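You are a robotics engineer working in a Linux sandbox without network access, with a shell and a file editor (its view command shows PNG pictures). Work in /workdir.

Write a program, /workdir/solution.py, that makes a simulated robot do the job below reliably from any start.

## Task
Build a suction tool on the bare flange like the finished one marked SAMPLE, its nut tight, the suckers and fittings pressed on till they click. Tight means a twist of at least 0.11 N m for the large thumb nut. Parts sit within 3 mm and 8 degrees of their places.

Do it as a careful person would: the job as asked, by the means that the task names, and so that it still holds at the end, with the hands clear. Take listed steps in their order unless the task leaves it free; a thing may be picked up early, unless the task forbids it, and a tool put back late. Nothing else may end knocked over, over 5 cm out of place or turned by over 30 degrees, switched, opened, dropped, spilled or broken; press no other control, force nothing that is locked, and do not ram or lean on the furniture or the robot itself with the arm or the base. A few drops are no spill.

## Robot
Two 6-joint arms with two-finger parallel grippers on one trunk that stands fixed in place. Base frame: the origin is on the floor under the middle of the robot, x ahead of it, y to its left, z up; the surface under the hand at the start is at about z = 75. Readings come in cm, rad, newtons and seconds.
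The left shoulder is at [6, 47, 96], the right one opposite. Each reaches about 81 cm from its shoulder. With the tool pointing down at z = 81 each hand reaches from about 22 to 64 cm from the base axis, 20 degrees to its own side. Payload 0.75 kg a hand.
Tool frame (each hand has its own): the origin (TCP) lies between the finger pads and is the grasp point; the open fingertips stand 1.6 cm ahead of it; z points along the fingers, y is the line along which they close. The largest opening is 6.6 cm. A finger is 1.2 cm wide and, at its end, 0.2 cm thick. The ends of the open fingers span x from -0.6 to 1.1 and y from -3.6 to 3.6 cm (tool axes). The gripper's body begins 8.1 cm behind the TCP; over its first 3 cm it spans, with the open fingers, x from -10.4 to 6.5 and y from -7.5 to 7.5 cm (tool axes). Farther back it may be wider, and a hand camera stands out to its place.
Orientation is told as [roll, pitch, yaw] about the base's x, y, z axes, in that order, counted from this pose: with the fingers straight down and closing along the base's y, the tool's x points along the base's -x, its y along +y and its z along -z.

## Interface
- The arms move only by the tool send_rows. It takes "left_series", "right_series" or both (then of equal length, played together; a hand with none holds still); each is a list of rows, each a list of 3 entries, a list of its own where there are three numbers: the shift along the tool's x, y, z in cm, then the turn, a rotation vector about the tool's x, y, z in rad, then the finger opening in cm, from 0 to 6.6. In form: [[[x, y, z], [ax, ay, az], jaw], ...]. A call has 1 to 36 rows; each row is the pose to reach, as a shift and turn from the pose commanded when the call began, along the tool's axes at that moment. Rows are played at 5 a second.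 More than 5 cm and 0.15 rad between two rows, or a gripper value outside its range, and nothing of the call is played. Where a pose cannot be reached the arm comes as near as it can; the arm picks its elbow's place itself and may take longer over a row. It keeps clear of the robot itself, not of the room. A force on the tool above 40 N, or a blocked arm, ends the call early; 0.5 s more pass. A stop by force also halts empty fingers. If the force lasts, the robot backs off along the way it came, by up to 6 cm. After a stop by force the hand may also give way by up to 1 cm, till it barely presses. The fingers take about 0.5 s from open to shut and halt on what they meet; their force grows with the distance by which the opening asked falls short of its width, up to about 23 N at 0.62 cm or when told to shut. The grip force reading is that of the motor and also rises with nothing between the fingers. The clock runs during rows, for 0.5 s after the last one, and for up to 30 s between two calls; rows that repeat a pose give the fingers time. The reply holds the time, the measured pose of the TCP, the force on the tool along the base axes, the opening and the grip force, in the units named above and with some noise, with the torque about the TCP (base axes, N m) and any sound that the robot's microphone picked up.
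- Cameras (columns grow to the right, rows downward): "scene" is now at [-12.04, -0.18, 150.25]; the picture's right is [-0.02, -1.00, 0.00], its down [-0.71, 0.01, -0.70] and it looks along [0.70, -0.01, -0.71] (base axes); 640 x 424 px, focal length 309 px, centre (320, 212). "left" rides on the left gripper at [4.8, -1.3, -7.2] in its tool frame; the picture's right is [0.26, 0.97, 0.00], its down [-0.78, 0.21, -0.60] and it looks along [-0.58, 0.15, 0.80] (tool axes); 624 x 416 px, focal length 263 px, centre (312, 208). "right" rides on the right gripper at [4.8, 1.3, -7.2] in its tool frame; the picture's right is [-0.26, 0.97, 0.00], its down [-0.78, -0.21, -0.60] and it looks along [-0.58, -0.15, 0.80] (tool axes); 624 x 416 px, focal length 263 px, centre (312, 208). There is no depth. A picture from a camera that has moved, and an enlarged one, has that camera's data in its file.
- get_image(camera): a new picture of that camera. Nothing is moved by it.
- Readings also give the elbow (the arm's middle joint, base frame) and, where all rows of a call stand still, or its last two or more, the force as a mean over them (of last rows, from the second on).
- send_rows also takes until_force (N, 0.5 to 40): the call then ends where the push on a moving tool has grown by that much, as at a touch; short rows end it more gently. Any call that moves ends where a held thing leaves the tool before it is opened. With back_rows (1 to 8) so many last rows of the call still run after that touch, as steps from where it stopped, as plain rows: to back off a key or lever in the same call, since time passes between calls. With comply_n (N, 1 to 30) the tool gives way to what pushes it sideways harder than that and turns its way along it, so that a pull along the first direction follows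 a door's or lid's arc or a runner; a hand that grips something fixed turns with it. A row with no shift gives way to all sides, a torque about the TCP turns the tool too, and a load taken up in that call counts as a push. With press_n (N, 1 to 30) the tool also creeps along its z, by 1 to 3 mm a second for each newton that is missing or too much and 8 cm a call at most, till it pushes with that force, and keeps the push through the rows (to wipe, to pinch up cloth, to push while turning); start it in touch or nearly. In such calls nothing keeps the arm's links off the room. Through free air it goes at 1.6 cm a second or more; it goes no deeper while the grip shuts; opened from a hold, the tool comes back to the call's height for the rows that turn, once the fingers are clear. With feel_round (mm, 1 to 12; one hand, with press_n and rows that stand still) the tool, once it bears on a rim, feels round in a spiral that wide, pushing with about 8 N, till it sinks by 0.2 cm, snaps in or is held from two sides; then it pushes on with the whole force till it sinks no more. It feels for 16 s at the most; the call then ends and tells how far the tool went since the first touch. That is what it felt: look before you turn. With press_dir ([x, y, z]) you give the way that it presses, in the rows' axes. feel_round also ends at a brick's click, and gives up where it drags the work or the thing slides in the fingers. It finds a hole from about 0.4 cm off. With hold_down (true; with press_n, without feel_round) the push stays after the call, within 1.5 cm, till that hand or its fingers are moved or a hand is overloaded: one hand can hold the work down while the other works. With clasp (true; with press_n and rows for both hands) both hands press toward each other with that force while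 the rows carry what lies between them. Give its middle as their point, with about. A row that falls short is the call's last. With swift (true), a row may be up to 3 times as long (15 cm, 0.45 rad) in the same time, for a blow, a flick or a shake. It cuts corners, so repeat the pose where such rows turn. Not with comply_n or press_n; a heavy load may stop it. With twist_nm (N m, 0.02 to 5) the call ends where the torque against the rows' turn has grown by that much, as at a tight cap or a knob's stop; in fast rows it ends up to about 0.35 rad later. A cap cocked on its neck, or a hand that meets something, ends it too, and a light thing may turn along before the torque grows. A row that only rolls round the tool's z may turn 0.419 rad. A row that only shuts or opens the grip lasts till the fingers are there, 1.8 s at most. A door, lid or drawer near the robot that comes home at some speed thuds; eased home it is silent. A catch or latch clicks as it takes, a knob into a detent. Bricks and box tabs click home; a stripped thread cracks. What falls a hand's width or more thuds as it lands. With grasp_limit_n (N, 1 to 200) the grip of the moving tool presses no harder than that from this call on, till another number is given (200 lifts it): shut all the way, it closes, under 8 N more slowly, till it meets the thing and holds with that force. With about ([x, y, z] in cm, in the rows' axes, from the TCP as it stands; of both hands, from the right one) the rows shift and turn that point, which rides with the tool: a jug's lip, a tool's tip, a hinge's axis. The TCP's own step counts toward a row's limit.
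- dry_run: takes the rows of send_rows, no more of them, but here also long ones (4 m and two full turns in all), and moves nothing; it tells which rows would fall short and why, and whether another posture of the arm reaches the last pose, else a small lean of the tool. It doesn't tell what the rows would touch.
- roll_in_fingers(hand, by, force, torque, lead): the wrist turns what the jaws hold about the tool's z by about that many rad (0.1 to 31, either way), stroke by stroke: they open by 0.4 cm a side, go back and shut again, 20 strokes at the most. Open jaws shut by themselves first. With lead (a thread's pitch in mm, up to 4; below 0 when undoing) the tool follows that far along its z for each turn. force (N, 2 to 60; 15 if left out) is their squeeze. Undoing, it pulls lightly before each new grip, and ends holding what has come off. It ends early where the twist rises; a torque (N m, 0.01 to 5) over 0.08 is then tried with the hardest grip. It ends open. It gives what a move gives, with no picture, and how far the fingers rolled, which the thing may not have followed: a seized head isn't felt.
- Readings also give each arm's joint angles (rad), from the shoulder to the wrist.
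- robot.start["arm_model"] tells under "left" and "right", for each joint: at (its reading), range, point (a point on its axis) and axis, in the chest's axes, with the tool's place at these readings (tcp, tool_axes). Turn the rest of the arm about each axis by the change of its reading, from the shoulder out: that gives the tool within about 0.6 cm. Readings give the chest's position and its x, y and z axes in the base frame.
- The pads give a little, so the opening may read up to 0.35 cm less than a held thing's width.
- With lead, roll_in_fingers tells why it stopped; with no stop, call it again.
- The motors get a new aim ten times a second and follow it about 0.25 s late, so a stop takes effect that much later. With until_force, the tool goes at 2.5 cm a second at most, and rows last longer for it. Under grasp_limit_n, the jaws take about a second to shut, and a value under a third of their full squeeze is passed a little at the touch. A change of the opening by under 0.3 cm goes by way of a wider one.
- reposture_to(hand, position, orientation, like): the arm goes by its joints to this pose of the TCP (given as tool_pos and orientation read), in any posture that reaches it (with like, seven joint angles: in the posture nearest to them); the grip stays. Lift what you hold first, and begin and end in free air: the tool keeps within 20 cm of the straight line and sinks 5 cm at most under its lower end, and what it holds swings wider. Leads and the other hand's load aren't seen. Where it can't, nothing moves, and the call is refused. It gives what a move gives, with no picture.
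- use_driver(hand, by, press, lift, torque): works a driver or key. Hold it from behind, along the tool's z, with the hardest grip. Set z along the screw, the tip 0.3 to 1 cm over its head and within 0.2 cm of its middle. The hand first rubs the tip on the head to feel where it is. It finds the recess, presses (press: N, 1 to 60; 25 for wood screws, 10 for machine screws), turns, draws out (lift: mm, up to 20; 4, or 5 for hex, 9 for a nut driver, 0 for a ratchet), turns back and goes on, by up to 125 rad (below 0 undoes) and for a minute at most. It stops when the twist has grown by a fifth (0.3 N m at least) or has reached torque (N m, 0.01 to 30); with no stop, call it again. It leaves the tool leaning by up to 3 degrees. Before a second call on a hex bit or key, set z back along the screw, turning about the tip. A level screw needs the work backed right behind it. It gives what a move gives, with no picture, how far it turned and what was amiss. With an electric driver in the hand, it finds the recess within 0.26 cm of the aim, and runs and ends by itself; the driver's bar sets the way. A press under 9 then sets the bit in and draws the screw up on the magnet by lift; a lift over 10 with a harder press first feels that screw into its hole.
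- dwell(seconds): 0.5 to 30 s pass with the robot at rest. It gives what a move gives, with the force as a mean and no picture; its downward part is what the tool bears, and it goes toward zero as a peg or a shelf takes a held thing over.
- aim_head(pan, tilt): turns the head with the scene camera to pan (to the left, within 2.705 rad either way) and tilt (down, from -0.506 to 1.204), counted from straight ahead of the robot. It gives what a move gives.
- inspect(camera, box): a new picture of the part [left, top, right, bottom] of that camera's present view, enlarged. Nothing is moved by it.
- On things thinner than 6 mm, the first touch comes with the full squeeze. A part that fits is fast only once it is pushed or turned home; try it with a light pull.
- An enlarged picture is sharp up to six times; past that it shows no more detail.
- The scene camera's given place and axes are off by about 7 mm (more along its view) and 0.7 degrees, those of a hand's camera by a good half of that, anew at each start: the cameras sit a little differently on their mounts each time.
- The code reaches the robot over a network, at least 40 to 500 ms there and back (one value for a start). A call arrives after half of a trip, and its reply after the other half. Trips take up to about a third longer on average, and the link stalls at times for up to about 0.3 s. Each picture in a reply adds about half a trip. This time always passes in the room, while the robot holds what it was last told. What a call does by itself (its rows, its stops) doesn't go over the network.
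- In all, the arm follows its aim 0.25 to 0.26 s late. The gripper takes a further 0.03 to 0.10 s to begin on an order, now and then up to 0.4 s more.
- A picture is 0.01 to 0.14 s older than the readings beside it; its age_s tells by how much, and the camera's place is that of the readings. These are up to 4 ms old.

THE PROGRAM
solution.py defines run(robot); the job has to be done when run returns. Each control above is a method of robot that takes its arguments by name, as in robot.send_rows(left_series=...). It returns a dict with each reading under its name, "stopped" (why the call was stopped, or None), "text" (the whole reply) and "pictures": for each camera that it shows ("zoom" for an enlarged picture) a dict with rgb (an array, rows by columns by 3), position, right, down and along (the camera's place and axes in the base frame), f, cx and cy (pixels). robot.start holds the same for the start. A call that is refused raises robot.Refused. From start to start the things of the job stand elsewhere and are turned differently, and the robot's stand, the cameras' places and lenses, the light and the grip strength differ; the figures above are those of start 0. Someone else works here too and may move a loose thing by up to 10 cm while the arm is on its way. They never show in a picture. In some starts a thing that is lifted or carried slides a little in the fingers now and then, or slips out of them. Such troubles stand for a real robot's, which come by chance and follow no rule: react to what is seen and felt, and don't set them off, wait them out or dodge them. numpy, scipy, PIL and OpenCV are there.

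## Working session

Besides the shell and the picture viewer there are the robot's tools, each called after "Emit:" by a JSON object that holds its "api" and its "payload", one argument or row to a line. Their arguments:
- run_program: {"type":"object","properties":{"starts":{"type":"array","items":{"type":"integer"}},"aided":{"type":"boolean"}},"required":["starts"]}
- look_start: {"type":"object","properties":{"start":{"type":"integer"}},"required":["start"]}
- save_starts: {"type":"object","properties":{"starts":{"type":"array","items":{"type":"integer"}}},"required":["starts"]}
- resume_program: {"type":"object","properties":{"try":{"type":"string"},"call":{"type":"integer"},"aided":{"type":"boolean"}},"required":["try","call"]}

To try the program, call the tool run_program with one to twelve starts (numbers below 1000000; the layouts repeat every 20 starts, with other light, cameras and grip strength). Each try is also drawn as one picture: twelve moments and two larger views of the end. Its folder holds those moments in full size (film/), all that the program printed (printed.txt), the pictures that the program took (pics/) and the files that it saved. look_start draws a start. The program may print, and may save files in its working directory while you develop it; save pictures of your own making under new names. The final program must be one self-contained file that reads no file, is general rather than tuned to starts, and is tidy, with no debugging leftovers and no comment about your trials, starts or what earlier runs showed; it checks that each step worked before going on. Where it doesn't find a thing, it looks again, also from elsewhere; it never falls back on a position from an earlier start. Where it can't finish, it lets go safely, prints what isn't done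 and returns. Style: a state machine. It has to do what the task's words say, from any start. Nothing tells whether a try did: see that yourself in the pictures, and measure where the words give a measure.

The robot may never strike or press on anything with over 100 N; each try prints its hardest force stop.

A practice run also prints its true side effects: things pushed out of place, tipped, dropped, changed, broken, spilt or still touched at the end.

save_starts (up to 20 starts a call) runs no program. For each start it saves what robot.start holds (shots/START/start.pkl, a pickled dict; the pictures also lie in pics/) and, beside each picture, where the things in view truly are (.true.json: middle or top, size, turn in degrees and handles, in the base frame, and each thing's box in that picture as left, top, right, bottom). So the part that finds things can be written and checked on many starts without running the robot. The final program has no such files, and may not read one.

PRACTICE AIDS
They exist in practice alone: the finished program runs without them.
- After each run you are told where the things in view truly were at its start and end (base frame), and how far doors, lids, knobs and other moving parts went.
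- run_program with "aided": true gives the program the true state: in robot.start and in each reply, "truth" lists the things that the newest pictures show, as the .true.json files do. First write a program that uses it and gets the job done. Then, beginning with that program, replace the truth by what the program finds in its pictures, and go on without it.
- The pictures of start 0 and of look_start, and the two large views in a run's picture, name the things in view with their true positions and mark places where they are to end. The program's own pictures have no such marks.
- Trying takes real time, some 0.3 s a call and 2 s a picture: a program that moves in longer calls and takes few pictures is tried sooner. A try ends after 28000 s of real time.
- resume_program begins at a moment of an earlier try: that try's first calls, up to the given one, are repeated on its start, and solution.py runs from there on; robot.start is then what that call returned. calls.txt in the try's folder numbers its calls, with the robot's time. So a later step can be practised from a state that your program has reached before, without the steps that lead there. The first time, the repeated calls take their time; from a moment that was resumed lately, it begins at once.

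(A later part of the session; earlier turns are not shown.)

```bash
cd /workdir && cat src/e_hand.py exp1.py
```

```text
# ---------------------------------------------------------------- the arms

OPEN = 6.6
FINGERTIP = np.array([0.36, 0.0, 1.53])  # the middle between the fingers' ends, in the tool frame


def tool_axes(heading, lean=0.0):
    """The tool with its camera looking toward heading, and its fingers leaning that way."""
    return rot(heading * UP) @ rot([0, -lean, 0]) @ np.diag([-1.0, 1.0, -1.0])


def tool_at(point, axes, offset=FINGERTIP):
    """The tool pose that brings a point of the tool to a point of the room."""
    return pose(point - axes @ offset, axes)


class Hand:
    """One arm: its true pose from the readings, and moves that allow for its soft joints."""

    FRICTION = np.array([0.004, 0.012, 0, 0.006, 0.0015, 0.001, 0.003])  # how far a moving joint trails
    SAG = np.array([0, 0.004, 0, -0.002, 0, 0.022, 0])
    GIVE = 1 / np.array([43, 200, np.inf, 227, 35, 37, 10]) / 100        # rad per N cm
    WRIST = 20.0                                                         # from the wrist's centre to the TCP

    def __init__(self, robot, side):
        start = robot.start
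        self.robot, self.side = robot, side
        self.model = start["arm_model"][side]
        self.chest = pose(start["chest position"], np.array(start["chest axes"]).T)
        self.shoulder = apply(self.chest, self.model["point"][1])
        self.zero = np.zeros(7)
        self.sense = np.zeros(7)
        self.jaw = OPEN
        self.heard = ""
        self.read(start)
        self.given_mount = inv(self.reading) @ Picture.given_frame(start["pictures"][side])
        self.mount = self.given_mount
        self.restart_command()

    # kinematics

    def forward(self, joints):
        """The tool pose and the Jacobian at these joint angles."""
        frame, axes, points = self.chest, [], []
        for axis, point, turn in zip(unit(np.array(self.model["axis"])), self.model["point"],
                                     joints - self.model["at"]):
            axes.append(frame[:3, :3] @ axis)
            points.append(apply(frame, point))
            turned = rot(axis * turn)
            frame = frame @ pose(point - turned @ point, turned)
        frame = frame @ self.tool
        return frame, np.hstack([np.cross(axes, frame[:3, 3] - points), axes]).T

    @cached_property
    def tool(self):
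        return pose(self.model["tcp"], Rotation.from_matrix(np.array(self.model["tool_axes"]).T).as_matrix())

    def solve(self, goal, joints=None):
        """The joint angles for a tool pose, near the given or the present ones."""
        joints = self.joints if joints is None else joints
        weights = np.array([1, 1, 1, 20, 20, 20])
        for _ in range(40):
            frame, jacobian = self.forward(joints)
            miss = weights * np.r_[goal[:3, 3] - frame[:3, 3], rotvec(goal[:3, :3] @ frame[:3, :3].T)]
            if norm(miss) < 1e-3:
                break
            jacobian = weights[:, None] * jacobian
            change = np.linalg.solve(jacobian.T @ jacobian + 0.3 * np.eye(7), jacobian.T @ miss)
            joints = joints + change * min(1, 0.4 / abs(change).max())
            joints[3] = max(joints[3], 0.25)
        return np.r_[joints[:6], wrap(joints[6])]

    def correction(self, joints, zero):
        """Takes a pose as it is read to the true one, given the joints' zero errors."""
        return self.forward(joints + zero)[0] @ inv(self.forward(joints)[0])

    @property
    def frame(self):
        return self.correction(self.joints, self.zero) @ self.reading

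    def toward(self, point):
        return bearing(point[:2] - self.shoulder[:2])

    def stretch(self, goal):
        return norm(apply(goal, [0, 0, -self.WRIST]) - self.shoulder)

    # readings and pictures

    def read(self, reply):
        turn = Rotation.from_euler("xyz", reply[f"{self.side}_orientation"]).as_matrix()
        self.reading = pose(reply[f"{self.side}_tool_pos"], turn @ tool_axes(0))
        self.joints = np.array(reply[f"{self.side}_joint angles"], float)
        self.opening = reply[f"{self.side}_gripper_width"]
        self.reply = reply

    def picture(self, shot):
        self.reading = Picture.given_frame(shot) @ inv(self.given_mount)
        frame = self.frame
        return Picture(shot, frame @ self.mount, [(finger_shape(round(self.opening, 2)), frame)])

    def look(self, points=None, margin=0.5):
        """A picture from the hand's camera, enlarged about the given points."""
        if points is None:
            return self.picture(self.robot.get_image(camera=self.side)["pictures"][self.side])
        whole = Picture(self.robot.start["pictures"][self.side], self.frame @ self.mount)
        box = zoom_box(whole, points, margin)
        return self.picture(self.robot.inspect(camera=self.side, box=box)["pictures"]["zoom"])

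    # moves

    def restart_command(self):
        """Takes the commanded pose from the readings, after the robot has changed it by itself."""
        self.lead = -self.SAG
        self.command = self.forward(self.solve(self.reading) + self.lead + self.FRICTION * self.sense)[0]

    def play(self, commands, jaws=None, **options):
        """Sends commanded poses as rows. True if they were all played."""
        jaws = [self.jaw] * len(commands) if jaws is None else jaws
        for first in range(0, len(commands), 36):
            rows = []
            for command, jaw in zip(commands[first:first + 36], jaws[first:]):
                change = inv(self.command) @ command
                rows.append([change[:3, 3].tolist(), rotvec(change[:3, :3]).tolist(), float(jaw)])
            reply = self.robot.send_rows(**{f"{self.side}_series": rows}, **options)
            self.command, self.jaw = command, jaw
            self.read(reply)
            if reply["stopped"] or "out of reach" in reply["text"]:
                self.restart_command()
                return False
        return True

    def follow(self, goals, pushes=None, rest=1, **options):
        """Leads the tool through true poses; with pushes, bearing down with so many newtons."""
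        joints, commands = self.solve(self.reading), [self.command]
        for index, goal in enumerate(goals):
            wanted = self.solve(goal, joints) - self.zero
            self.sense = np.clip(self.sense + (wanted - joints) / 0.004, -1, 1)
            joints = wanted
            wanted = wanted + self.lead + self.FRICTION * self.sense
            if pushes is not None:
                wanted = wanted - self.GIVE * self.forward(joints)[1][2] * pushes[index]
            commands += between(commands[-1], self.forward(wanted)[0], 4.9, 0.148)
        done = self.play(commands[1:] + commands[-1:] * rest, **options)
        if done and pushes is None:
            self.note_lead()
        return done

    def note_lead(self):
        self.lead = self.solve(self.command) - self.solve(self.reading) - self.FRICTION * self.sense

    def path(self, goal, stride):
        """Poses on the straight way to the goal, with the wrist turning the way that it can."""
        start = self.frame
        first, last = self.solve(start), self.solve(goal)
        turns = [self.forward(first + share * (last - first))[0][:3, :3] for share in np.linspace(0, 1, 7)]
        turn = 6 * max(norm(rotvec(one.T @ other)) for one, other in zip(turns, turns[1:]))
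        count = int(max(norm(goal[:3, 3] - start[:3, 3]) / stride, turn / 0.135)) + 1
        return [pose(start[:3, 3] + share * (goal[:3, 3] - start[:3, 3]),
                     self.forward(first + share * (last - first))[0][:3, :3])
                for share in np.arange(1, count + 1) / count]

    def move(self, goal, stride=3.0, rest=1):
        return self.follow(self.path(goal, stride), rest=rest)

    def nudge(self, point, by, turn=0.0):
        """Shifts a point that rides with the tool sideways by the wrist alone, which has little friction."""
        joints = self.solve(self.command)
        frame, jacobian = self.forward(self.joints + self.zero)
        sweep = jacobian[:3, 4:] + np.cross(jacobian[3:, 4:].T, point - frame[:3, 3]).T
        joints[4:] += np.linalg.solve(np.vstack([sweep[:2], jacobian[5, 4:]]), [by[0], by[1], turn])
        if self.play([self.forward(joints)[0]] * 2):
            self.note_lead()

    def set_jaw(self, *openings, **options):
        return self.play([self.command] * len(openings), openings, **options)


def between(start, end, stride, turn):
    """Even steps from one pose to another, none longer than stride and turn."""
    change = inv(start) @ end
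    six = np.r_[change[:3, 3], rotvec(change[:3, :3])]
    count = int(max(norm(six[:3]) / stride, norm(six[3:]) / turn)) + 1
    return [start @ step(six * (index + 1) / count) for index in range(count)]


def zoom_box(whole, points, margin):
    """The part of a camera's whole view, in its proportions, that holds these points."""
    points = np.atleast_2d(points)
    pixels = whole.project(points)
    spare = margin * whole.focal / norm(points - whole.eye).mean()
    low, high = (pixels.min(0) - spare).clip(0, whole.size), (pixels.max(0) + spare).clip(0, whole.size)
    half = whole.size / 2 * np.clip(((high - low) / whole.size).max(), 1 / 6, 0.98)
    middle = np.clip((low + high) / 2, half, whole.size - half)
    return np.rint(np.r_[middle - half, middle + half]).astype(int).tolist()


from core import *
from rec import Rec
import sys
np.set_printoptions(precision=2,suppress=True,linewidth=200)
LOG=open('dev.txt','w')
def log(*a): print(*[round(float(x),2) if isinstance(x,float) else x for x in a],file=LOG,flush=True)
FL=flange_shape()
SH={'red collar':Shape().lathe([(1.5,.05),(1.5,2.35)],[0,1]).circle(1.088,2.4),
'blue sucker':Shape().lathe([(.85,0),(.85,.9),(1.2,1.2),(.85,1.5),(1.35,2.1)],[0,2,4]),
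'large thumb nut':Shape().lathe([(.72,0),(.72,.4),(1.21,.4),(1.21,1.35)],[0,2,3]).circle(.436,1.38),
'black hose fitting':Shape().lathe([(.485,0),(.485,.78),(.9,.78),(.9,2),(.716,2),(.716,2.46)],[0,2,3,5]).circle(.378,2.48),
'brass silencer':Shape().lathe([(.339,0),(.339,.77),(.685,1.17),(.685,2.39),(.484,2.6)],[0,3,4]),
'black cross arm':cross_arm_shape((.82,.57),2.4),'white cross arm':cross_arm_shape((.57,.82),1.4)}
def tr(r,name,near=None):
    ts=[t for t in r['truth'] if t['name']==name]
    if not ts: return None
    return min(ts,key=lambda t:0 if near is None else norm(np.array(t['centre'])[:2]-near[:2]))
def tp(t): return on_bench(t['centre'],np.radians(t['yaw']))
def ts(h,name):
    t=tr(h.reply,name,h.frame[:3,3]); f=tr(h.reply,'bare tool flange')
    return (t and (t['centre'],t['tilt'],t['yaw'],t['foot_top_z'][0]),f and (f['centre'],f['tilt'],f['yaw']))
def extra(r):
    return {k:v for k,v in r.items() if not k.startswith(('left_','right_','chest','head','text','truth','pictures','clock')) and 'allow a turn' not in k and v}
def st(h,name,tag):
    r=h.reply; log('  ',tag,'t',r['clock'],'tip',apply(h.frame,FINGERTIP),'w',h.opening,r[h.side+'_grasp_force'],'F',r[h.side+'_force'],ts(h,name),extra(r) or '')
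def park(h): h.move(pose([30,np.sign(h.shoulder[1])*38,102],tool_axes(0)),4,0)
def calibrate(h,F):
    az=h.toward(F[:3,3]); obs=[]; mounts=[]
    for k,(turn,lean,high,back) in enumerate([(0,0,15,3),(.9,0,12,0),(0,.45,12,10),(-.9,0,12,0),(0,0,11.5,2)]):
        G=pose(F[:3,3]+high*UP-level(az+turn)*back-level(az)*2,tool_axes(az+turn,lean))
        while h.stretch(G)>58: G=pose(G[:3,3]-level(az)*.3,rot(-.02*level(az+np.pi/2))@G[:3,:3])
        h.move(G,rest=2)
        if k<2:
            p=h.look(); f=finger_shape(h.opening); out=Shape(); out.points,out.tangents=f.points,f.tangents; p.blockers=[]
            r=fit([p],out,h.frame,[.4,.4,.4,.003,.003,.003],h.frame); h.mount=inv(r.frame)@p.frame
            log('mount',(h.mount@inv(h.given_mount))[:3,3],r.share)
        p=h.look(apply(F,FL.corners),2 if k==0 else 1)
        r=fit([p],FL,F,[1.2,1.2,.6,.05,.05,.07],pose(F[:3,3]+2*UP))
        obs.append((h.joints,h.reading,inv(p.frame)@r.frame))
        def res(x):
            o=[x[:6]/[.017,.012,.012,.04,.04,.05],x[6:12]/[.04,.04,.04,.003,.003,.003]]
            for q,T,seen in obs:
                d=inv(on_bench(x[12:14],x[14]))@h.correction(q,np.insert(x[:6],2,0))@T@step(x[6:12])@h.mount@seen
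                o.append(np.r_[d[:3,3]/.05,rotvec(d[:3,:3])/.003])
            return np.concatenate(o)
        s=least_squares(res,np.r_[np.zeros(12),F[:2,3],bearing(F[:3,0])]); x=s.x
        h.zero=np.insert(x[:6],2,0); F=on_bench(x[12:14],x[14])
        log('cal',r.share,np.degrees(x[:6]),x[6:9],np.degrees(x[9:12]),x[12:14],np.degrees(x[14]),abs(s.fun).max())
    h.mount=step(x[6:12])@h.mount
    return F
def pick(h,name,T,heading,tipz,width,**opt):
    S=SH[name]; rnd='arm' not in name; ax=tool_axes(heading)
    for high,sp in((6,.6),(3,.15)):
        h.jaw=min(OPEN,width+2)
        h.move(tool_at(T[:3,3]+UP*high,ax))
        p=h.look(apply(T,S.corners),3*sp+.3)
        r=fit([p],S,T,[sp,sp,.06,.004,.004,1e-4 if rnd else .03]); T=r.frame; log(' see',name,T[:3,3],r.share)
        if not rnd: heading=heading+wrap(2*(bearing(T[:3,0])-heading))/2; ax=tool_axes(heading)
    h.move(tool_at(T[:3,3]+UP*(tipz+.6),ax),1); st(h,name,'above')
    G=tool_at(T[:3,3]+UP*tipz,ax); h.move(G,.4); st(h,name,'down')
    for k in range(3):
        tip=apply(h.frame,FINGERTIP); e=T[:3,3]-tip
        if norm(e[:2])<.06: break
        h.nudge(tip,e); st(h,name,'nudge')
    held=inv(h.frame)@T; held[1,3]=0
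    h.set_jaw(width+.8,width+.4,width,width-.4,0,0,**opt); st(h,name,'shut')
    h.move(shifted(h.frame,3*UP),1.5); st(h,name,'lift')
    log(' held prior',held[:3,3],held[:3,2]*57.3)
    return see_held(h,name,held)
def see_held(h,name,held):
    S=SH[name]; p=h.look(apply(h.frame@held,S.corners),.4)
    r=fit([p],S,h.frame@held,[.15,.05,.15,.02,.06,1e-4 if 'arm' not in name else .02],h.frame@pose(FINGERTIP-.5*UP)); held=inv(h.frame)@r.frame
    log(' held',held[:3,3],held[:3,2]*57.3,r.share,'world',r.frame[:3,3],np.degrees(tilt(r.frame)))
    return held
def place(h,name,held,F,A,seat,entry,heading,force):
    S=SH[name]; rnd='arm' not in name
    def goal(z):
        P=F@seat
        if rnd:
            ax=tool_axes(heading); ax=swing(ax@held[:3,2],UP)@ax
            return tool_at(np.r_[P[:2,3],F[2,3]+z],ax,held[:3,3])
        P=min((P,P@pose(axes=rot(np.pi*UP))),key=lambda P:abs(wrap(bearing(-(P@inv(held))[:3,0])-heading))).copy(); P[2,3]=F[2,3]+z
        return P@inv(held)
    def err():
        d=inv(F@seat)@h.frame@held
        return d[:3,3],np.degrees(np.r_[d[:2,2],0 if rnd else wrap(2*bearing(d[:3,0]))/2])
    up=h.frame.copy(); up[2,3]=BENCH+13.5
    h.move(up,rest=0); G=goal(10.5); h.move(G); st(h,name,'over')
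    for z,sp in((max(entry+2.5,8.3*(entry==POST_TOP)),.3),(entry+.45,.1)):
        h.move(goal(z),1)
        held=see_held(h,name,held)
        p=h.look(apply(F,A.corners),.5); p.blockers.append((S,h.frame@held))
        r=fit([p],A,F,[sp,sp,.1,.005,.005,sp/8]); F=r.frame; log(' flange',F[:3,3],np.degrees(rotvec(F[:3,:3])),r.share,r.seen,'err',*err())
        for k in range(6):
            P=h.frame@held; e=(F@seat)[:3,3]-P[:3,3]
            if norm(e[:2])<sp*.35: break
            h.nudge(P[:3,3],e*.8,-np.radians(err()[1][2])); log('   nudge',*err())
    st(h,name,'ready')
    G=h.frame; z0=err()[0][2]; z=z0
    for zz,f in((z0-.4,0),(z0-.8,0),(0,0),(0,4),(0,8),(0,12),(0,16),(0,22),(0,28)):
        if f>force: break
        n=max(3,int(abs(z-zz)/.25))
        h.follow([shifted(G,UP*(q-z0)) for q in np.linspace(z,zz,n+1)[1:]],np.linspace(max(0,f-4),f,n+1)[1:]); z=zz
        log('   push',zz,f,'err',*err()); st(h,name,'')
        if 'click' in h.reply['text']: break
    h.follow([shifted(G,-z0*UP)]*3,[f*.6,f*.3,0]); st(h,name,'eased')
    return F,held
def release(h,name,width):
    h.set_jaw(width,width+.6,width+1.2); st(h,name,'open')
    h.follow(h.path(shifted(h.frame,3*UP),1),[0]*9); G=h.frame.copy(); G[2,3]=BENCH+13.5; h.move(G); h.look(); h.set_jaw(OPEN); st(h,name,'clear')
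def run(robot):
    robot=Rec(robot); S=robot.start
    H=[Hand(robot,s) for s in('left','right')]
    for h in H: park(h)
    F0=tp(tr(S,'bare tool flange')); FF={}
    for h in H: FF[h]=calibrate(h,F0); park(h)
    placed=[]
    suck=[t for t in S['truth'] if t['name']=='blue sucker']; last=None
    for name,seat,entry,tipz,width,force in [('black hose fitting',pose([*AIR_IN,.72]),1.5,1.0,1.8,28),('brass silencer',pose([*VENT,.72]),1.5,1.25,1.4,28),('red collar',pose([0,0,1.5]),POST_TOP,.9,3,4),
        ('black cross arm',pose([0,0,3.9]),POST_TOP,.25,2.6,4),('white cross arm',pose([0,0,4.9],rot(UP*np.pi/2)),POST_TOP,.25,2.6,4),('large thumb nut',pose([0,0,7.2]),STUD_TOP,.45,2.45,4)]+[('blue sucker',pose([x,y,6.3]),7.1,.6,2.7,28) for x,y in((5.6,0),(-5.6,0),(0,5.6),(0,-5.6))]:
        t=suck.pop() if 'sucker' in name else tr(S,name); T=tp(t)
        h=min(H,key=lambda h:max(norm((T[:3,3]-h.shoulder)[:2]),norm(((F0@seat)[:3,3]-h.shoulder)[:2])))
        if last is not None and last is not h: park(last)
        last=h; F=FF[h]; log('=====',name,h.side,t['centre'],norm((T[:3,3]-h.shoulder)[:2]),norm(((F0@seat)[:3,3]-h.shoulder)[:2]))
        hd=h.toward(T[:3,3])
        if 'arm' in name: hd+=wrap(2*(bearing(T[:3,0])-hd))/2
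        h.move(tool_at(T[:3,3]+UP*12,tool_axes(hd)))
        h.look(); h.set_jaw(OPEN); T=tp(tr(h.reply,name,T[:3,3]) or t)
        held=pick(h,name,T,hd,tipz,width)
        A=Shape().add(FL,pose())
        for n,s in placed: A.add(SH[n],s)
        hd=h.toward((F@seat)[:3,3])
        if entry==1.5:
            inward=bearing(F[:3,3]-(F@seat)[:3,3]); hd=inward+np.clip(wrap(hd-inward),-1.3,1.3)
        FF[h],held=place(h,name,held,F,A,seat,entry,hd,force)
        if 'nut' in name:
            for k in range(4):
                r=robot.roll_in_fingers(hand=h.side,by=20,force=15,torque=.15,lead=1.25); h.read(r); h.restart_command(); st(h,name,'roll'); h.look()
            seat=pose([0,0,5.9])
        release(h,name,width); placed.append((name,seat))
```

```bash
cd /workdir && cat exp2.py exp3.py rec.py dbg.py lay.py t3.py t7.py; ls runs
```

```text
from exp1 import *
import rec
class Fake:
    def __init__(s,r,start): s._r=r; s.start=start; s.Refused=r.Refused
    def __getattr__(s,n): return getattr(s._r,n)
def run(robot):
    now=robot.start; log(list(now.keys()))
    S=rec.load('/workdir/runs/008_start6')[0][2]
    robot=Fake(Rec(robot),S)
    h=Hand(robot,'right'); h.zero=np.radians([0,-.31,0,.15,3.62,.92,-2.22]); h.read(now); h.restart_command(); h.jaw=0
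    name='large thumb nut'
    def s(tag):
        st(h,name,tag); log('      J7',h.joints[6],'tq',h.reply['right_wrist_torque'])
    def roll(by,jaw,stepsize=.41,**o):
        n=int(abs(by)/stepsize)+1
        return h.play([h.command@step([0,0,0,0,0,by*(k+1)/n]) for k in range(n)],[jaw]*n,**o)
    s('start')
    for k in range(12):
        ok=roll(2.9-h.joints[6],0,twist_nm=.08,grasp_limit_n=8); s('roll')
        if not ok:
            h.look()
            for j in range(4): roll(.02,0); s('small')
        h.set_jaw(3.4,3.4); s('open')
        roll(-2.9-h.joints[6],3.4); s('back')
        if k in(0,2): h.play([h.command@step([0,0,.3,0,0,0])])
        h.look()
        h.set_jaw(0,0,grasp_limit_n=8); s('shut')
from exp1 import *
def run(robot):
    robot=Rec(robot); S=robot.start
    H=[Hand(robot,s) for s in('left','right')]
    for h in H: h.move(pose([30,np.sign(h.shoulder[1])*42,104],tool_axes(0)),4,0)
    r=robot.aim_head(pan=0,tilt=.95)
    w=Picture(robot.get_image(camera='scene')['pictures']['scene'])
    for x in(30,55):
        for y in(30,0,-30):
            robot.inspect(camera='scene',box=zoom_box(w,lifted(rectangle(15,18)+[x,y],BENCH),1))
    for h in H:
        s=np.sign(h.shoulder[1])
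        h.move(pose([36,s*16,100],tool_axes(-s*.6,-.1)),4,1); h.look()
        h.move(pose([30,s*42,104],tool_axes(0)),4,0)
    l,r=H
    l.move(pose([35,14,92],tool_axes(0)),4,0)
    r.move(pose([35,-14,100],tool_axes(1.57,.9)),4,0); r.look()
    l.move(pose([35,14,92],tool_axes(1.57)),4,0); r.look()
"""dev only: records every call of a try, for offline study"""
import pickle,glob,os,time,numpy as np,cv2
class Rec:
    def __init__(s,robot):
        s._r=robot; s.start=robot.start; s.Refused=robot.Refused
        s.f=open('log.pkl','wb'); s._put('start',{},robot.start)
    def _put(s,name,kw,r):
        r=dict(r); r['pictures']={c:{k:v for k,v in p.items() if k!='rgb'} for c,p in r.get('pictures',{}).items()}
        pickle.dump((name,kw,r),s.f); s.f.flush()
    def note(s,**kw):
        pickle.dump(('note',kw,{'pictures':{}}),s.f); s.f.flush()
    def __getattr__(s,name):
        def f(**kw):
            try: r=getattr(s._r,name)(**kw)
            except s.Refused as e:
                s._put(name,kw,{'refused':str(e)}); raise
            s._put(name,kw,r); return r
        return f
class Pic(dict):
    def __missing__(s,k):
        if k=='rgb': return np.ascontiguousarray(cv2.imread(s['file'])[...,::-1])
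        raise KeyError(k)
def folder(run):
    return glob.glob(f'/workdir/runs/{int(run):03d}_*')[0] if str(run).isdigit() else run
def load(run):
    d=folder(run); out=[]
    with open(d+'/log.pkl','rb') as f:
        while True:
            try: out.append(pickle.load(f))
            except EOFError: break
    files=sorted(glob.glob(d+'/pics/*.png'),key=lambda x:int(os.path.basename(x).split('_')[0]))
    by={}
    for x in files: by.setdefault(os.path.basename(x)[:-4].split('_')[1],[]).append(x)
    for c in by:
        users=[r for n,kw,r in out if c in r['pictures']]
        fs=by[c][len(by[c])-len(users):]
        for r,x in zip(users,fs): r['pictures'][c]=Pic(r['pictures'][c],file=x)
    return out
import numpy as np,cv2
from vis0 import sheet
np.set_printoptions(precision=2,suppress=True,linewidth=200)
def overlay(p,shape,frame,im=None,col=(255,0,255)):
    im=p.rgb.copy() if im is None else im
    pts,_=p.visible_edges(shape,frame)
    for q in p.project(pts@frame[:3,:3].T+frame[:3,3]): cv2.circle(im,tuple((q*16).round().astype(int)),12,col,-1,cv2.LINE_AA,4)
    return im
def solids(p,shape,frame,im,col=(0,255,0)):
    for s in shape.solids:
        q=p.project(s@frame[:3,:3].T+frame[:3,3]).clip(-3000,3000).astype(np.int32); cv2.polylines(im,[cv2.convexHull(q)],True,col)
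    return im
import json,glob,numpy as np,cv2
def layout(s):
    out=[]
    for f in glob.glob(f'/workdir/shots/{s}/**/*.true.json',recursive=True):
        d=json.load(open(f)); d=d if isinstance(d,list) else d.get('things',d)
        for t in d:
            if 'centre' in t and not any(o['name']==t['name'] and o['centre']==t['centre'] for o in out): out.append(t)
    return out
if __name__=='__main__':
    ims=[]
    col={'flange':(150,150,150),'collar':(0,0,255),'black cross':(0,0,0),'white':(220,200,200),'nut':(100,160,100),'hose':(0,128,255),'silencer':(0,200,220),'sucker':(255,100,0)}
    for s in range(20):
        im=np.full((260,400,3),255,np.uint8); P=lambda x,y:(int(200-y*4),int(260-(x-15)*4))
        for sy in(47,-47):
            cv2.circle(im,P(6,sy),57*4,(0,180,0)); cv2.circle(im,P(6,sy),68*4,(180,230,180))
        for t in layout(s):
            c=next((v for k,v in col.items() if k in t['name']),None)
            if 'size' not in t: continue
            a=np.radians(t.get('yaw',0)); R=np.array([[np.cos(a),-np.sin(a)],[np.sin(a),np.cos(a)]])
            q=np.array([[1,1],[-1,1],[-1,-1],[1,-1]])*np.array(t['size'][:2])/2@R.T+t['centre'][:2]
            q=np.array([P(*p) for p in q])
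            cv2.fillPoly(im,[q],c) if c else cv2.polylines(im,[q],True,(200,0,200))
        cv2.putText(im,str(s),(5,20),0,.7,(0,0,0)); cv2.rectangle(im,(0,0),(399,259),(0,0,0)); ims.append(im)
    cv2.imwrite('v/lay.png',np.vstack([np.hstack(ims[i:i+4]) for i in range(0,20,4)]))
    print(layout(0))
from lay import *
from core import *
SHO=np.array([[6,47],[6,-47]])
for d1,d2 in((56.5,57),(56.5,60),(56.5,62),(56.5,64),(57.5,66)):
    res=[]
    for s in range(20):
        L=layout(s); F=[t for t in L if 'flange' in t['name']][0]
        P=[t for t in L if any(k in t['name'] for k in('collar','cross','nut','hose','silencer','sucker','holder'))]
        best=(99,)
        for x in np.arange(28,50,1.):
          for y in np.arange(-14,14.1,1.):
            d=np.sort(norm(SHO-[x,y]))
            if d[0]>d1 or d[1]>d2: continue
            for dy in(0,-20,20,-40,40):
                T=inv(on_bench([x,y],np.radians(F['yaw']+dy))); n=0
                for t in P:
                    c=np.array([t['centre']]); r=t['size'][1]/2
                    if t['size'][0]>5: c=c+np.linspace(-1,1,5)[:,None]*(t['size'][0]/2-r)*level(np.radians(t['yaw']))
                    q=abs(apply(T,c)[:,:2]); gap=(norm(np.maximum(q-[5.2,4.6],0))-r).min()
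                    late='sucker' in t['name'] or 'nut' in t['name']
                    if gap<1.2 or late and min(norm(q-[5.6,0]).min(),norm(q-[0,5.6]).min())<4.5: n+=1+9*('holder' in t['name'])
                best=min(best,(n,norm(np.array(F['centre'][:2])-[x,y])))
        res.append(best[0])
    print(d1,d2,res,np.mean(res))
from rec import *
from dbg import *
from core import *
import core,sys,time
_m=Survey.match
def m(self,shape,frames,*a):
    f=_m(self,shape,frames,*a); LOG.append(f'{f.share:.2f}'); return f
Survey.match=m
ims=[]
for s in range(20,30):
    L=load(f'runs/011_start{s}'); t=time.time(); v=Survey([Picture(L[i][2]['pictures']['zoom']) for i in range(5,11)]); LOG=[]
    im=v.view.rgb.copy()
    S=v.find_sample(); LOG.append('fl'); F=v.find_flange(FLANGE.shape); out=[(SAMPLE,S),(FLANGE.shape,F)]
    T=[t for n,kw,r in L for t in r.get('truth',[]) if 'flange' in t['name']][0]
    if F is not None: LOG.append('%s %.0f'%(F[:2,3]-T['centre'][:2],np.degrees(wrap(bearing(F[:3,0])-np.radians(T['yaw'])))))
    for k,n in((BLACK_ARM,1),(WHITE_ARM,1),(COLLAR,1),(SUCKER,4),(HOSE_FITTING,1),(SILENCER,1),(NUT,1)):
        LOG.append(k.name[:5]); r=v.find_parts(k,n); out+=[(k.shape,x.frame) for x in r]
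        if len(r)<n or any(tilt(x.frame)>.1 for x in r): LOG.append('BAD')
    H=v.clutter(); print(s,round(time.time()-t,1),*LOG)
    v.view.blockers=[]
    for sh,f in out:
        if f is not None: overlay(v.view,sh,f,im)
    Hh=cv2.resize(H,im.shape[1::-1]); im[...,1]=np.where(Hh>0,np.clip(im[...,1]*.4+60+Hh*12,0,255),im[...,1])
    ims.append(im)
cv2.imwrite('v/b.png',np.hstack([i[:330,120:520] for i in ims[1:5]])[...,::-1])
ims=[cv2.resize(im,None,fx=.5,fy=.5,interpolation=cv2.INTER_AREA) for im in ims]
cv2.imwrite('v/a.png',np.vstack([np.hstack(ims[i:i+3]) for i in(0,3,6)])[...,::-1])
002_start1
003_start0
004_start17
004_start7
005_start0
005_start10
006_start1
006_start11
006_start6
006_start7
007_start6
007_start7
008_start11
008_start6
009_start6
010_start6
011_start20
011_start21
011_start22
011_start23
011_start24
011_start25
011_start26
011_start27
011_start28
011_start29
```

View /workdir/start0/pics/000_scene.png

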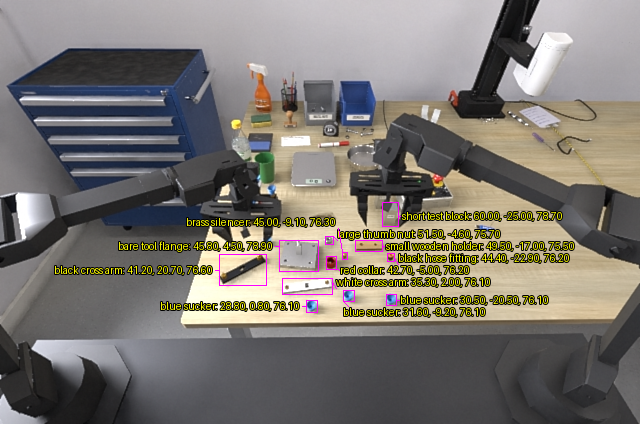

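```bash
cd /workdir && python3 lay.py | head -c 3500; echo; cut -c1-260 runs/008_start6/dev.txt | head -120
```

```text
[{'name': 'bare tool flange', 'centre': [45.8, 4.5, 78.9], 'size': [10.4, 9.2, 7.7], 'yaw': -97.0, 'tilt': 0, 'foot_top_z': [75.0, 82.7], 'box': [279, 240, 318, 271]}, {'name': 'red collar', 'centre': [42.7, -5.0, 76.2], 'size': [3.0, 3.0, 2.4], 'yaw': 96.0, 'tilt': 0, 'foot_top_z': [75.0, 77.4], 'box': [326, 256, 336, 269]}, {'name': 'black cross arm', 'centre': [41.2, 20.7, 76.6], 'size': [13.6, 2.6, 3.2], 'yaw': 124.0, 'tilt': 0, 'foot_top_z': [75.0, 78.2], 'box': [219, 254, 266, 285]}, {'name': 'white cross arm', 'centre': [35.3, 2.0, 76.1], 'size': [13.6, 2.6, 2.2], 'yaw': -82.0, 'tilt': 0, 'foot_top_z': [75.0, 77.2], 'box': [282, 278, 332, 294]}, {'name': 'large thumb nut', 'centre': [51.5, -4.6, 75.7], 'size': [2.5, 2.5, 1.4], 'yaw': -123.0, 'tilt': 0, 'foot_top_z': [75.0, 76.4], 'box': [325, 236, 333, 244]}, {'name': 'black hose fitting', 'centre': [44.4, -22.9, 76.2], 'size': [1.8, 1.8, 2.5], 'yaw': 72.0, 'tilt': 0, 'foot_top_z': [75.0, 77.5], 'box': [387, 253, 394, 261]}, {'name': 'brass silencer', 'centre': [45.0, -9.1, 76.3], 'size': [1.6, 1.6, 2.6], 'yaw': -160.0, 'tilt': 0, 'foot_top_z': [75.0, 77.6], 'box': [342, 252, 347, 259]}, {'name': 'blue sucker', 'centre': [28.8, 0.8, 76.1], 'size': [2.7, 2.7, 2.1], 'yaw': -83.0, 'tilt': 0, 'foot_top_z': [75.0, 77.1], 'box': [306, 300, 317, 312]}, {'name': 'blue sucker', 'centre': [51.2, 14.6, 76.1], 'size': [2.7, 2.7, 2.1], 'yaw': 141.0, 'tilt': 0, 'foot_top_z': [75.0, 77.1]}, {'name': 'blue sucker', 'centre': [31.6, -9.2, 76.1], 'size': [2.7, 2.7, 2.1], 'yaw': 78.0, 'tilt': 0, 'foot_top_z': [75.0, 77.1], 'box': [343, 290, 354, 301]}, {'name': 'blue sucker', 'centre': [30.5, -20.5, 76.1], 'size':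 [2.7, 2.7, 2.1], 'yaw': -99.0, 'tilt': 0, 'foot_top_z': [75.0, 77.1], 'box': [386, 294, 396, 305]}, {'name': 'small wooden holder', 'centre': [49.5, -17.0, 75.5], 'size': [8.0, 3.2, 1.1], 'yaw': -90.0, 'tilt': 0, 'foot_top_z': [75.0, 76.1], 'box': [355, 240, 382, 251]}, {'name': 'short test block', 'centre': [60.0, -25.0, 78.7], 'size': [3.6, 3.6, 7.5], 'yaw': -93.0, 'tilt': 0, 'foot_top_z': [75.0, 82.5], 'box': [382, 202, 398, 226]}]

mount [-0.15  0.26 -0.2 ] 0.82
cal 0.87 [ 0.    0.34  0.26 -1.3   1.3   0.05] [-0. -0.  0.] [-0.01  0.01 -0.  ] [28.37  2.89] 6.83 0.57
mount [-0.14  0.25 -0.19] 0.96
cal 0.9 [-0.    0.26  0.35 -1.27  1.26 -0.07] [ 0.   -0.01  0.  ] [-0.02  0.07  0.  ] [28.31  2.94] 6.96 0.56
cal 0.86 [ 0.    0.3   0.27 -0.94  1.28 -0.76] [ 0.02 -0.01  0.01] [-0.24  0.07  0.  ] [28.11  2.84] 6.37 1.42
cal 0.89 [-0.    0.33  0.19 -1.01  1.25 -0.61] [ 0.01 -0.03  0.01] [-0.26  0.15  0.  ] [28.17  2.78] 6.48 1.77
cal 0.87 [ 0.    0.34  0.19 -1.01  1.23 -0.59] [ 0.02 -0.03  0.01] [-0.28  0.14  0.  ] [28.18  2.78] 6.51 1.89
mount [-0.36 -0.36  0.7 ] 0.94
cal 0.88 [ 0.   -0.19 -0.08  3.79  0.77 -0.1 ] [ 0.  0. -0.] [-0.02  0.   -0.  ] [27.47  3.55] 5.54 1.65
mount [-0.37 -0.34  0.7 ] 0.86
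cal 0.88 [-0.   -0.19 -0.06  3.81  1.01 -2.73] [ 0.01  0.   -0.  ] [-0.   -0.03 -0.01] [27.15  3.6 ] 8.08 1.66
cal 0.9 [-0.   -0.3   0.14  3.64  0.91 -2.18] [0.03 0.01 0.01] [-0.12 -0.07 -0.01] [27.23  3.48] 7.57 1.59
cal 0.88 [-0.   -0.31  0.14  3.63  0.94 -2.23] [0.02 0.   0.01] [-0.13 -0.09 -0.01] [27.23  3.49] 7.61 1.59
cal 0.87 [ 0.   -0.31  0.15  3.62  0.92 -2.22] [0.02 0.   0.01] [-0.13 -0.09 -0.01] [27.23  3.48] 7.61 1.58
===== black hose fitting right [31.6, -6.7, 76.2] 47.75 50.19
 see black hose fitting [30.4  -5.85 74.97] 0.76
 see black hose fitting [30.39 -5.85 75.  ] 0.81
   above t 53.8 tip [30.22 -6.   76.7 ] w 3.8 0.1 F [-2.1, -2.9, 2.5] (([31.6, -6.7, 76.2], 0, -137.0, 75.0), ([28.6, 2.7, 78.9], 0, 7.0)) 
   down t 55.1 tip [30.45 -5.74 75.96] w 3.8 0.0 F [-0.5, -0.6, 1.5] (([31.6, -6.7, 76.2], 0, -137.0, 75.0), ([28.6, 2.7, 78.9], 0, 7.0)) 
   nudge t 56.2 tip [30.4  -5.9  75.96] w 3.8 0.0 F [-1.3, -1.6, 2.0] (([31.6, -6.7, 76.2], 0, -137.0, 75.0), ([28.6, 2.7, 78.9], 0, 7.0)) 
   shut t 58.5 tip [30.4  -5.94 75.94] w 1.65 33.6 F [-0.5, -0.3, 2.3] (([31.5, -6.6, 76.2], 0, -136.0, 75.0), ([28.6, 2.7, 78.9], 0, 7.0)) 
   lift t 59.9 tip [30.48 -5.8  79.22] w 1.65 33.3 F [-0.2, -1.2, -4.0] (([31.6, -6.5, 79.5], 0, -135.0, 78.3), ([28.6, 2.7, 78.9], 0, 7.0)) 
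 held prior [0.32 0.   2.49] [  0.22  -0.05 -57.3 ]
 held [0.32 0.   2.49] [  0.18  -0.03 -57.3 ] 0.76 world [30.5  -5.71 78.29] 0.19
   over t 63.0 tip [24.04 -0.04 86.39] w 1.65 33.4 F [-2.9, -10.4, -0.4] (([25.3, -0.7, 86.8], 0, -125.0, 85.5), ([28.6, 2.7, 78.9], 0, 7.0)) 
 held [0.32 0.01 2.48] [  0.3   -0.04 -57.3 ] 0.77 world [23.91  0.2  79.2 ] 0.47
 flange [27.22  3.45 75.01] [-0.03 -0.05  7.59] 0.86 223 err [-0.12  0.2   3.46] [-0.   -0.49  0.  ]
   nudge [-0.05  0.01  3.36] [ 0.01 -0.18  0.  ]
 held [0.32 0.01 2.48] [  0.22  -0.08 -57.3 ] 0.69 world [24.15  0.13 77.07] 0.41
 flange [27.22  3.43 75.02] [-0.04 -0.06  7.58] 0.84 202 err [0.12 0.13 1.33] [-0.12 -0.39  0.  ]
   nudge [-0.01 -0.32  1.03] [0.49 0.68 0.  ]
   nudge [-0.03 -0.11  1.04] [0.48 0.22 0.  ]
   nudge [-0.03 -0.12  1.03] [0.48 0.22 0.  ]
   nudge [-0.04  0.05  0.99] [ 0.55 -0.23  0.  ]
   nudge [0.11 0.08 0.97] [ 0.21 -0.36  0.  ]
   nudge [0.12 0.07 0.93] [ 0.18 -0.41  0.  ]
   ready t 76.0 tip [24.15  0.02 77.62] w 1.65 33.1 F [0.7, 3.4, 1.1] (([25.4, -0.6, 78.0], 1, -124.0, 76.7), ([28.6, 2.7, 78.9], 0, 7.0)) 
   push 0.53 0 err [-0.05 -0.1   0.75] [ 0.44 -0.17  0.  ]
    t 77.4 tip [24.01 -0.16 77.44] w 1.65 32.9 F [-2.4, -4.8, 0.9] (([25.3, -0.7, 77.8], 1, -125.0, 76.5), ([28.6, 2.7, 78.9], 0, 7.0)) 
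   push 0.13 0 err [0.14 0.05 0.33] [ 0.29 -0.4   0.  ]
    t 78.9 tip [24.17  0.01 77.02] w 1.65 32.6 F [0.2, -0.6, 2.8] (([25.4, -0.6, 77.4], 1, -125.0, 76.1), ([28.6, 2.8, 78.9], 0, 7.0)) 
   push 0 0 err [ 0.06 -0.04  0.13] [ 0.45 -0.11  0.  ]
    t 80.4 tip [24.11 -0.08 76.82] w 1.65 33.2 F [-2.9, -6.1, 2.0] (([25.4, -0.6, 77.2], 0, -125.0, 75.9), ([28.6, 2.8, 78.9], 0, 7.0)) 
   push 0 4 err [ 0.12 -0.01  0.01] [ 0.26 -0.2   0.  ]
    t 81.9 tip [24.16 -0.05 76.7 ] w 1.65 32.7 F [0.0, -1.0, 7.0] (([25.4, -0.6, 77.1], 0, -124.0, 75.8), ([28.6, 2.8, 78.9], 0, 7.0)) {'heard': 'snap'}
   push 0 8 err [ 0.12 -0.01  0.01] [ 0.26 -0.2   0.  ]
    t 83.3 tip [24.16 -0.05 76.7 ] w 1.65 33.0 F [0.8, 2.2, 11.5] (([25.4, -0.6, 77.1], 0, -124.0, 75.8), ([28.6, 2.8, 78.9], 0, 7.0)) 
   push 0 12 err [ 0.12 -0.01  0.02] [ 0.36 -0.26  0.  ]
    t 84.8 tip [24.16 -0.05 76.71] w 1.65 33.4 F [-0.1, -0.3, 16.1] (([25.4, -0.6, 77.1], 0, -124.0, 75.8), ([28.6, 2.8, 78.9], 0, 7.0)) 
   push 0 16 err [ 0.11 -0.01  0.01] [ 0.39 -0.2   0.  ]
    t 86.1 tip [24.16 -0.05 76.7 ] w 1.65 32.9 F [2.2, 4.2, 17.9] (([25.4, -0.6, 77.1], 0, -124.0, 75.8), ([28.6, 2.8, 78.9], 0, 7.0)) {'right hand out of reach, approached as far as the arm can': "row 3 (row 3: the arm would meet the robot's body; short by 0.
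   push 0 22 err [ 0.12 -0.    0.01] [ 0.33 -0.3   0.  ]
    t 87.0 tip [24.16 -0.05 76.7 ] w 1.65 33.4 F [0.9, 2.5, 18.2] (([25.4, -0.6, 77.1], 0, -124.0, 75.8), ([28.6, 2.8, 78.9], 0, 7.0)) {'right hand out of reach, approached as far as the arm can': "row 1 (row 1: the arm would meet the robot's body; short by 3.
   push 0 28 err [ 0.12 -0.01  0.01] [ 0.33 -0.3   0.  ]
    t 87.8 tip [24.16 -0.05 76.7 ] w 1.65 33.2 F [1.8, 2.5, 17.8] (([25.4, -0.6, 77.1], 0, -124.0, 75.8), ([28.6, 2.8, 78.9], 0, 7.0)) {'right hand out of reach, approached as far as the arm can': "row 1 (row 1: the arm would meet the robot's body; short by 4.
   eased t 88.7 tip [24.16 -0.05 76.7 ] w 1.65 33.4 F [1.7, 3.5, 18.2] (([25.4, -0.6, 77.1], 0, -124.0, 75.8), ([28.6, 2.8, 78.9], 0, 7.0)) {'right hand out of reach, approached as far as the arm can': "row 1 (row 1: the arm would meet the robot's body; short 
   open t 90.3 tip [23.81 -0.01 76.55] w 2.96 0.1 F [-0.7, 0.2, 17.3] (([25.4, -0.6, 77.1], 0, -124.0, 75.8), ([28.7, 2.8, 78.9], 0, 7.0)) 
   clear t 95.1 tip [23.04 -1.61 84.89] w 6.58 0.1 F [1.0, 2.2, -2.1] (([25.4, -0.7, 77.1], 0, -124.0, 75.8), ([28.6, 2.7, 78.9], 0, 7.0)) 
===== brass silencer right [43.1, -22.4, 76.3] 44.52 54.12
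 see brass silencer [ 42.25 -21.37  75.  ] 0.94
 see brass silencer [ 42.23 -21.41  75.04] 0.8
   above t 103.8 tip [ 42.04 -21.63  76.8 ] w 3.36 0.2 F [-4.9, -5.2, 1.2] (([43.1, -22.4, 76.3], 0, -169.0, 75.0), ([28.6, 2.7, 78.9], 0, 7.0)) 
   down t 105.1 tip [ 42.23 -21.42  76.37] w 3.36 0.1 F [-5.8, -4.6, 1.5] (([43.1, -22.4, 76.3], 0, -169.0, 75.0), ([28.6, 2.7, 78.9], 0, 7.0)) 
   shut t 107.2 tip [ 42.3  -21.41  76.33] w 1.22 28.7 F [-6.2, -4.3, 1.8] (([43.1, -22.4, 76.3], 0, -169.0, 75.0), ([28.6, 2.7, 78.9], 0, 7.0)) 
   lift t 108.6 tip [ 42.33 -21.32  79.22] w 1.22 29.0 F [-0.9, -0.7, -3.9] (([43.1, -22.3, 79.2], 0, -169.0, 77.9), ([28.6, 2.7, 78.9], 0, 7.0)) 
 held prior [0.35 0.   2.86] [  0.08   0.22 -57.3 ]
 held [ 0.47 -0.    2.81] [ -0.39   0.31 -57.3 ] 0.85 world [ 42.23 -21.31  77.97] 0.46
   over t 113.0 tip [30.72  1.15 86.06] w 1.22 28.8 F [-3.5, -7.0, -0.3] (([32.0, 0.3, 86.2], 2, -130.0, 84.9), ([28.6, 2.7, 78.9], 0, 7.0)) 
 held [ 0.47 -0.    2.79] [ -0.25   0.27 -57.3 ] 0.77 world [31.23  1.01 79.2 ] 0.28
 flange [27.28  3.54 75.01] [-0.17 -0.02  7.52] 0.8 299 err [-0.01 -0.04  3.44] [-0.03 -0.43  0.  ]
 held [ 0.48 -0.    2.79] [ -0.32   0.26 -57.3 ] 0.8 world [31.31  1.1  77.03] 0.46
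 flange [27.27  3.51 75.03] [-0.23 -0.02  7.55] 0.79 240 err [0.08 0.06 1.26] [-0.16 -0.64  0.  ]
   nudge [-0.07 -0.26  0.99] [ 0.15 -0.06  0.  ]
   nudge [-0.1  -0.26  0.74] [ 0.41 -0.05  0.  ]
   nudge [-0.1  -0.2   0.75] [ 0.36 -0.16  0.  ]
   nudge [-0.07  0.12  0.75] [ 0.16 -0.95  0.  ]
   nudge [0.16 0.15 0.74] [-0.3  -0.98  0.  ]
   nudge [0.15 0.15 0.73] [-0.3  -0.98  0.  ]
   ready t 124.5 tip [31.38  1.27 77.76] w 1.22 28.8 F [1.4, 2.2, 2.2] (([32.6, 0.4, 77.9], 1, -130.0, 76.6), ([28.6, 2.7, 78.9], 0, 7.0)) 
   push 0.33 0 err [ 0.03 -0.03  0.67] [-0.03 -0.54  0.  ]
    t 126.0 tip [31.3   1.09 77.69] w 1.22 28.8 F [-1.8, -3.5, 1.9] (([32.6, 0.2, 77.8], 1, -130.0, 76.5), ([28.6, 2.7, 78.9], 0, 7.0)) 
   push -0.07 0 err [0.12 0.06 0.41] [-0.21 -0.77  0.  ]
    t 127.5 tip [31.37  1.18 77.44] w 1.22 29.1 F [-1.0, -0.1, 2.9] (([32.6, 0.3, 77.5], 1, -130.0, 76.2), ([28.7, 2.8, 78.9], 0, 7.0)) 
   push 0 0 err [0.1  0.05 0.38] [-0.14 -0.74  0.  ]
    t 128.9 tip [31.35  1.17 77.4 ] w 1.22 28.6 F [-1.1, -2.7, 1.5] (([32.6, 0.3, 77.5], 1, -130.0, 76.2), ([28.7, 2.8, 78.9], 0, 7.0)) 
   push 0 4 err [ 0.08 -0.    0.04] [-0.12 -0.81  0.  ]
    t 130.4 tip [31.34  1.11 77.07] w 1.22 28.7 F [-0.1, -1.7, 3.5] (([32.6, 0.3, 77.2], 1, -130.0, 75.9), ([28.7, 2.8, 78.9], 0, 7.0)) 
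   push 0 8 err [ 0.08 -0.06 -0.05] [-0.02 -0.6   0.  ]
    t 131.9 tip [31.35  1.06 76.98] w 1.22 28.9 F [-0.7, -2.5, 9.5] (([32.6, 0.2, 77.1], 1, -130.0, 75.8), ([28.6, 2.7, 78.9], 0, 7.0)) {'heard': 'snap'}
   push 0 12 err [ 0.08 -0.05 -0.05] [ 0.03 -0.63  0.  ]
    t 133.3 tip [31.35  1.07 76.98] w 1.22 28.9 F [0.6, 1.0, 13.7] (([32.6, 0.2, 77.1], 0, -130.0, 75.8), ([28.6, 2.7, 78.9], 0, 7.0)) 
   push 0 16 err [ 0.1  -0.05 -0.06] [ 0.01 -0.69  0.  ]
    t 134.8 tip [31.37  1.07 76.97] w 1.22 28.8 F [2.5, 3.8, 19.4] (([32.6, 0.2, 77.1], 0, -130.0, 75.8), ([28.6, 2.7, 78.9], 0, 7.0)) 
   push 0 22 err [ 0.09 -0.05 -0.07] [ 0.16 -0.64  0.  ]
    t 136.3 tip [31.37  1.07 76.96] w 1.22 28.8 F [0.5, 2.3, 25.6] (([32.6, 0.2, 77.1], 0, -130.0, 75.8), ([28.6, 2.7, 78.9], 0, 7.0)) 
   push 0 28 err [ 0.09 -0.05 -0.07] [ 0.27 -0.69  0.  ]
    t 137.8 tip [31.36  1.07 76.96] w 1.22 29.3 F [0.4, 0.2, 29.5] (([32.6, 0.2, 77.1], 0, -130.0, 75.8), ([28.6, 2.7, 78.9], 0, 7.0)) 
   eased t 139.3 tip [31.35  1.08 76.96] w 1.22 29.0 F [1.7, 3.5, -3.6] (([32.6, 0.2, 77.1], 0, -130.0, 75.8), ([28.6, 2.8, 78.9], 0, 7.0)) 
   open t 140.9 tip [31.24  1.17 77.02] w 2.61 0.0 F [1.5, 2.4, -2.9] (([32.6, 0.2, 77.1], 0, -130.0, 75.8), ([28.6, 2.8, 78.9], 0, 7.0)) 
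   clear t 145.4 tip [31.21  1.3  87.4 ] w 6.61 0.0 F [1.6, 4.1, -1.5] (([32.6, 0.2, 77.1], 0, -130.0, 75.8), ([28.6, 2.8, 78.9], 0, 7.0)) 
===== red collar left [44.9, 17.5, 76.2] 48.8 49.71
 see red collar [44.48 17.72 74.81] 0.83
 see red collar [44.47 17.7  74.77] 0.93
   above t 156.9 tip [44.41 17.76 76.32] w 4.99 0.1 F [0.8, -0.2, 1.8] (([44.9, 17.5, 76.2], 0, -3.0, 75.0), ([28.6, 2.8, 78.9], 0, 7.0)) 
   down t 158.2 tip [44.26 17.79 75.44] w 4.99 0.1 F [-5.8, 6.2, 2.0] (([44.9, 17.5, 76.2], 0, -3.0, 75.0), ([28.6, 2.8, 78.9], 0, 7.0)) 
   nudge t 159.3 tip [44.45 17.66 75.47] w 4.99 0.1 F [-3.9, 3.3, 1.5] (([44.9, 17.5, 76.2], 0, -3.0, 75.0), ([28.6, 2.8, 78.9], 0, 7.0)) 
   shut t 161.3 tip [44.47 17.63 75.47] w 2.87 33.0 F [-6.6, 5.6, 1.1] (([44.9, 17.4, 76.2], 0, -2.0, 75.0), ([28.6, 2.8, 78.9], 0, 7.0)) 
   lift t 162.8 tip [44.55 17.63 78.42] w 2.87 32.2 F [0.4, 0.2, -4.7] (([45.0, 17.4, 79.2], 0, -2.0, 78.0), ([28.6, 2.8, 78.9], 0, 7.0)) 
 held prior [0.37 0.   2.22] [ -0.53   0.38 -57.3 ]
 held [ 0.45 -0.03  2.19] [ -0.59   0.31 -57.3 ] 0.86 world [44.49 17.62 77.78] 0.34
   over t 167.0 tip [27.83  2.49 86.27] w 2.87 33.1 F [-2.8, 5.6, -0.3] (([28.1, 2.4, 86.9], 0, -29.0, 85.7), ([28.6, 2.8, 78.9], 0, 7.0)) 
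 held [ 0.45 -0.03  2.19] [ -0.58   0.32 -57.3 ] 0.86 world [28.51  2.8  83.31] 0.18
 flange [28.28  2.85 75.02] [-0.03  0.01  6.97] 0.83 318 err [ 0.22 -0.07  6.78] [ 0.16 -0.06  0.  ]
   nudge [0.06 0.12 6.51] [ 0.36 -0.24  0.  ]
   nudge [-0.    0.22  6.49] [ 0.44 -0.46  0.  ]
   nudge [-0.08  0.19  6.5 ] [ 0.71 -0.36  0.  ]
   nudge [ 0.03 -0.1   6.47] [0.43 0.4  0.  ]
 held [ 0.45 -0.03  2.19] [ -0.59   0.31 -57.3 ] 0.86 world [28.5   2.56 81.72] 0.83
 flange [28.29  2.83 75.01] [-0.03  0.07  6.95] 0.84 293 err [ 0.16 -0.29  5.2 ] [0.22 0.74 0.  ]
   nudge [0.06 0.09 5.03] [ 0.17 -0.18  0.  ]
```

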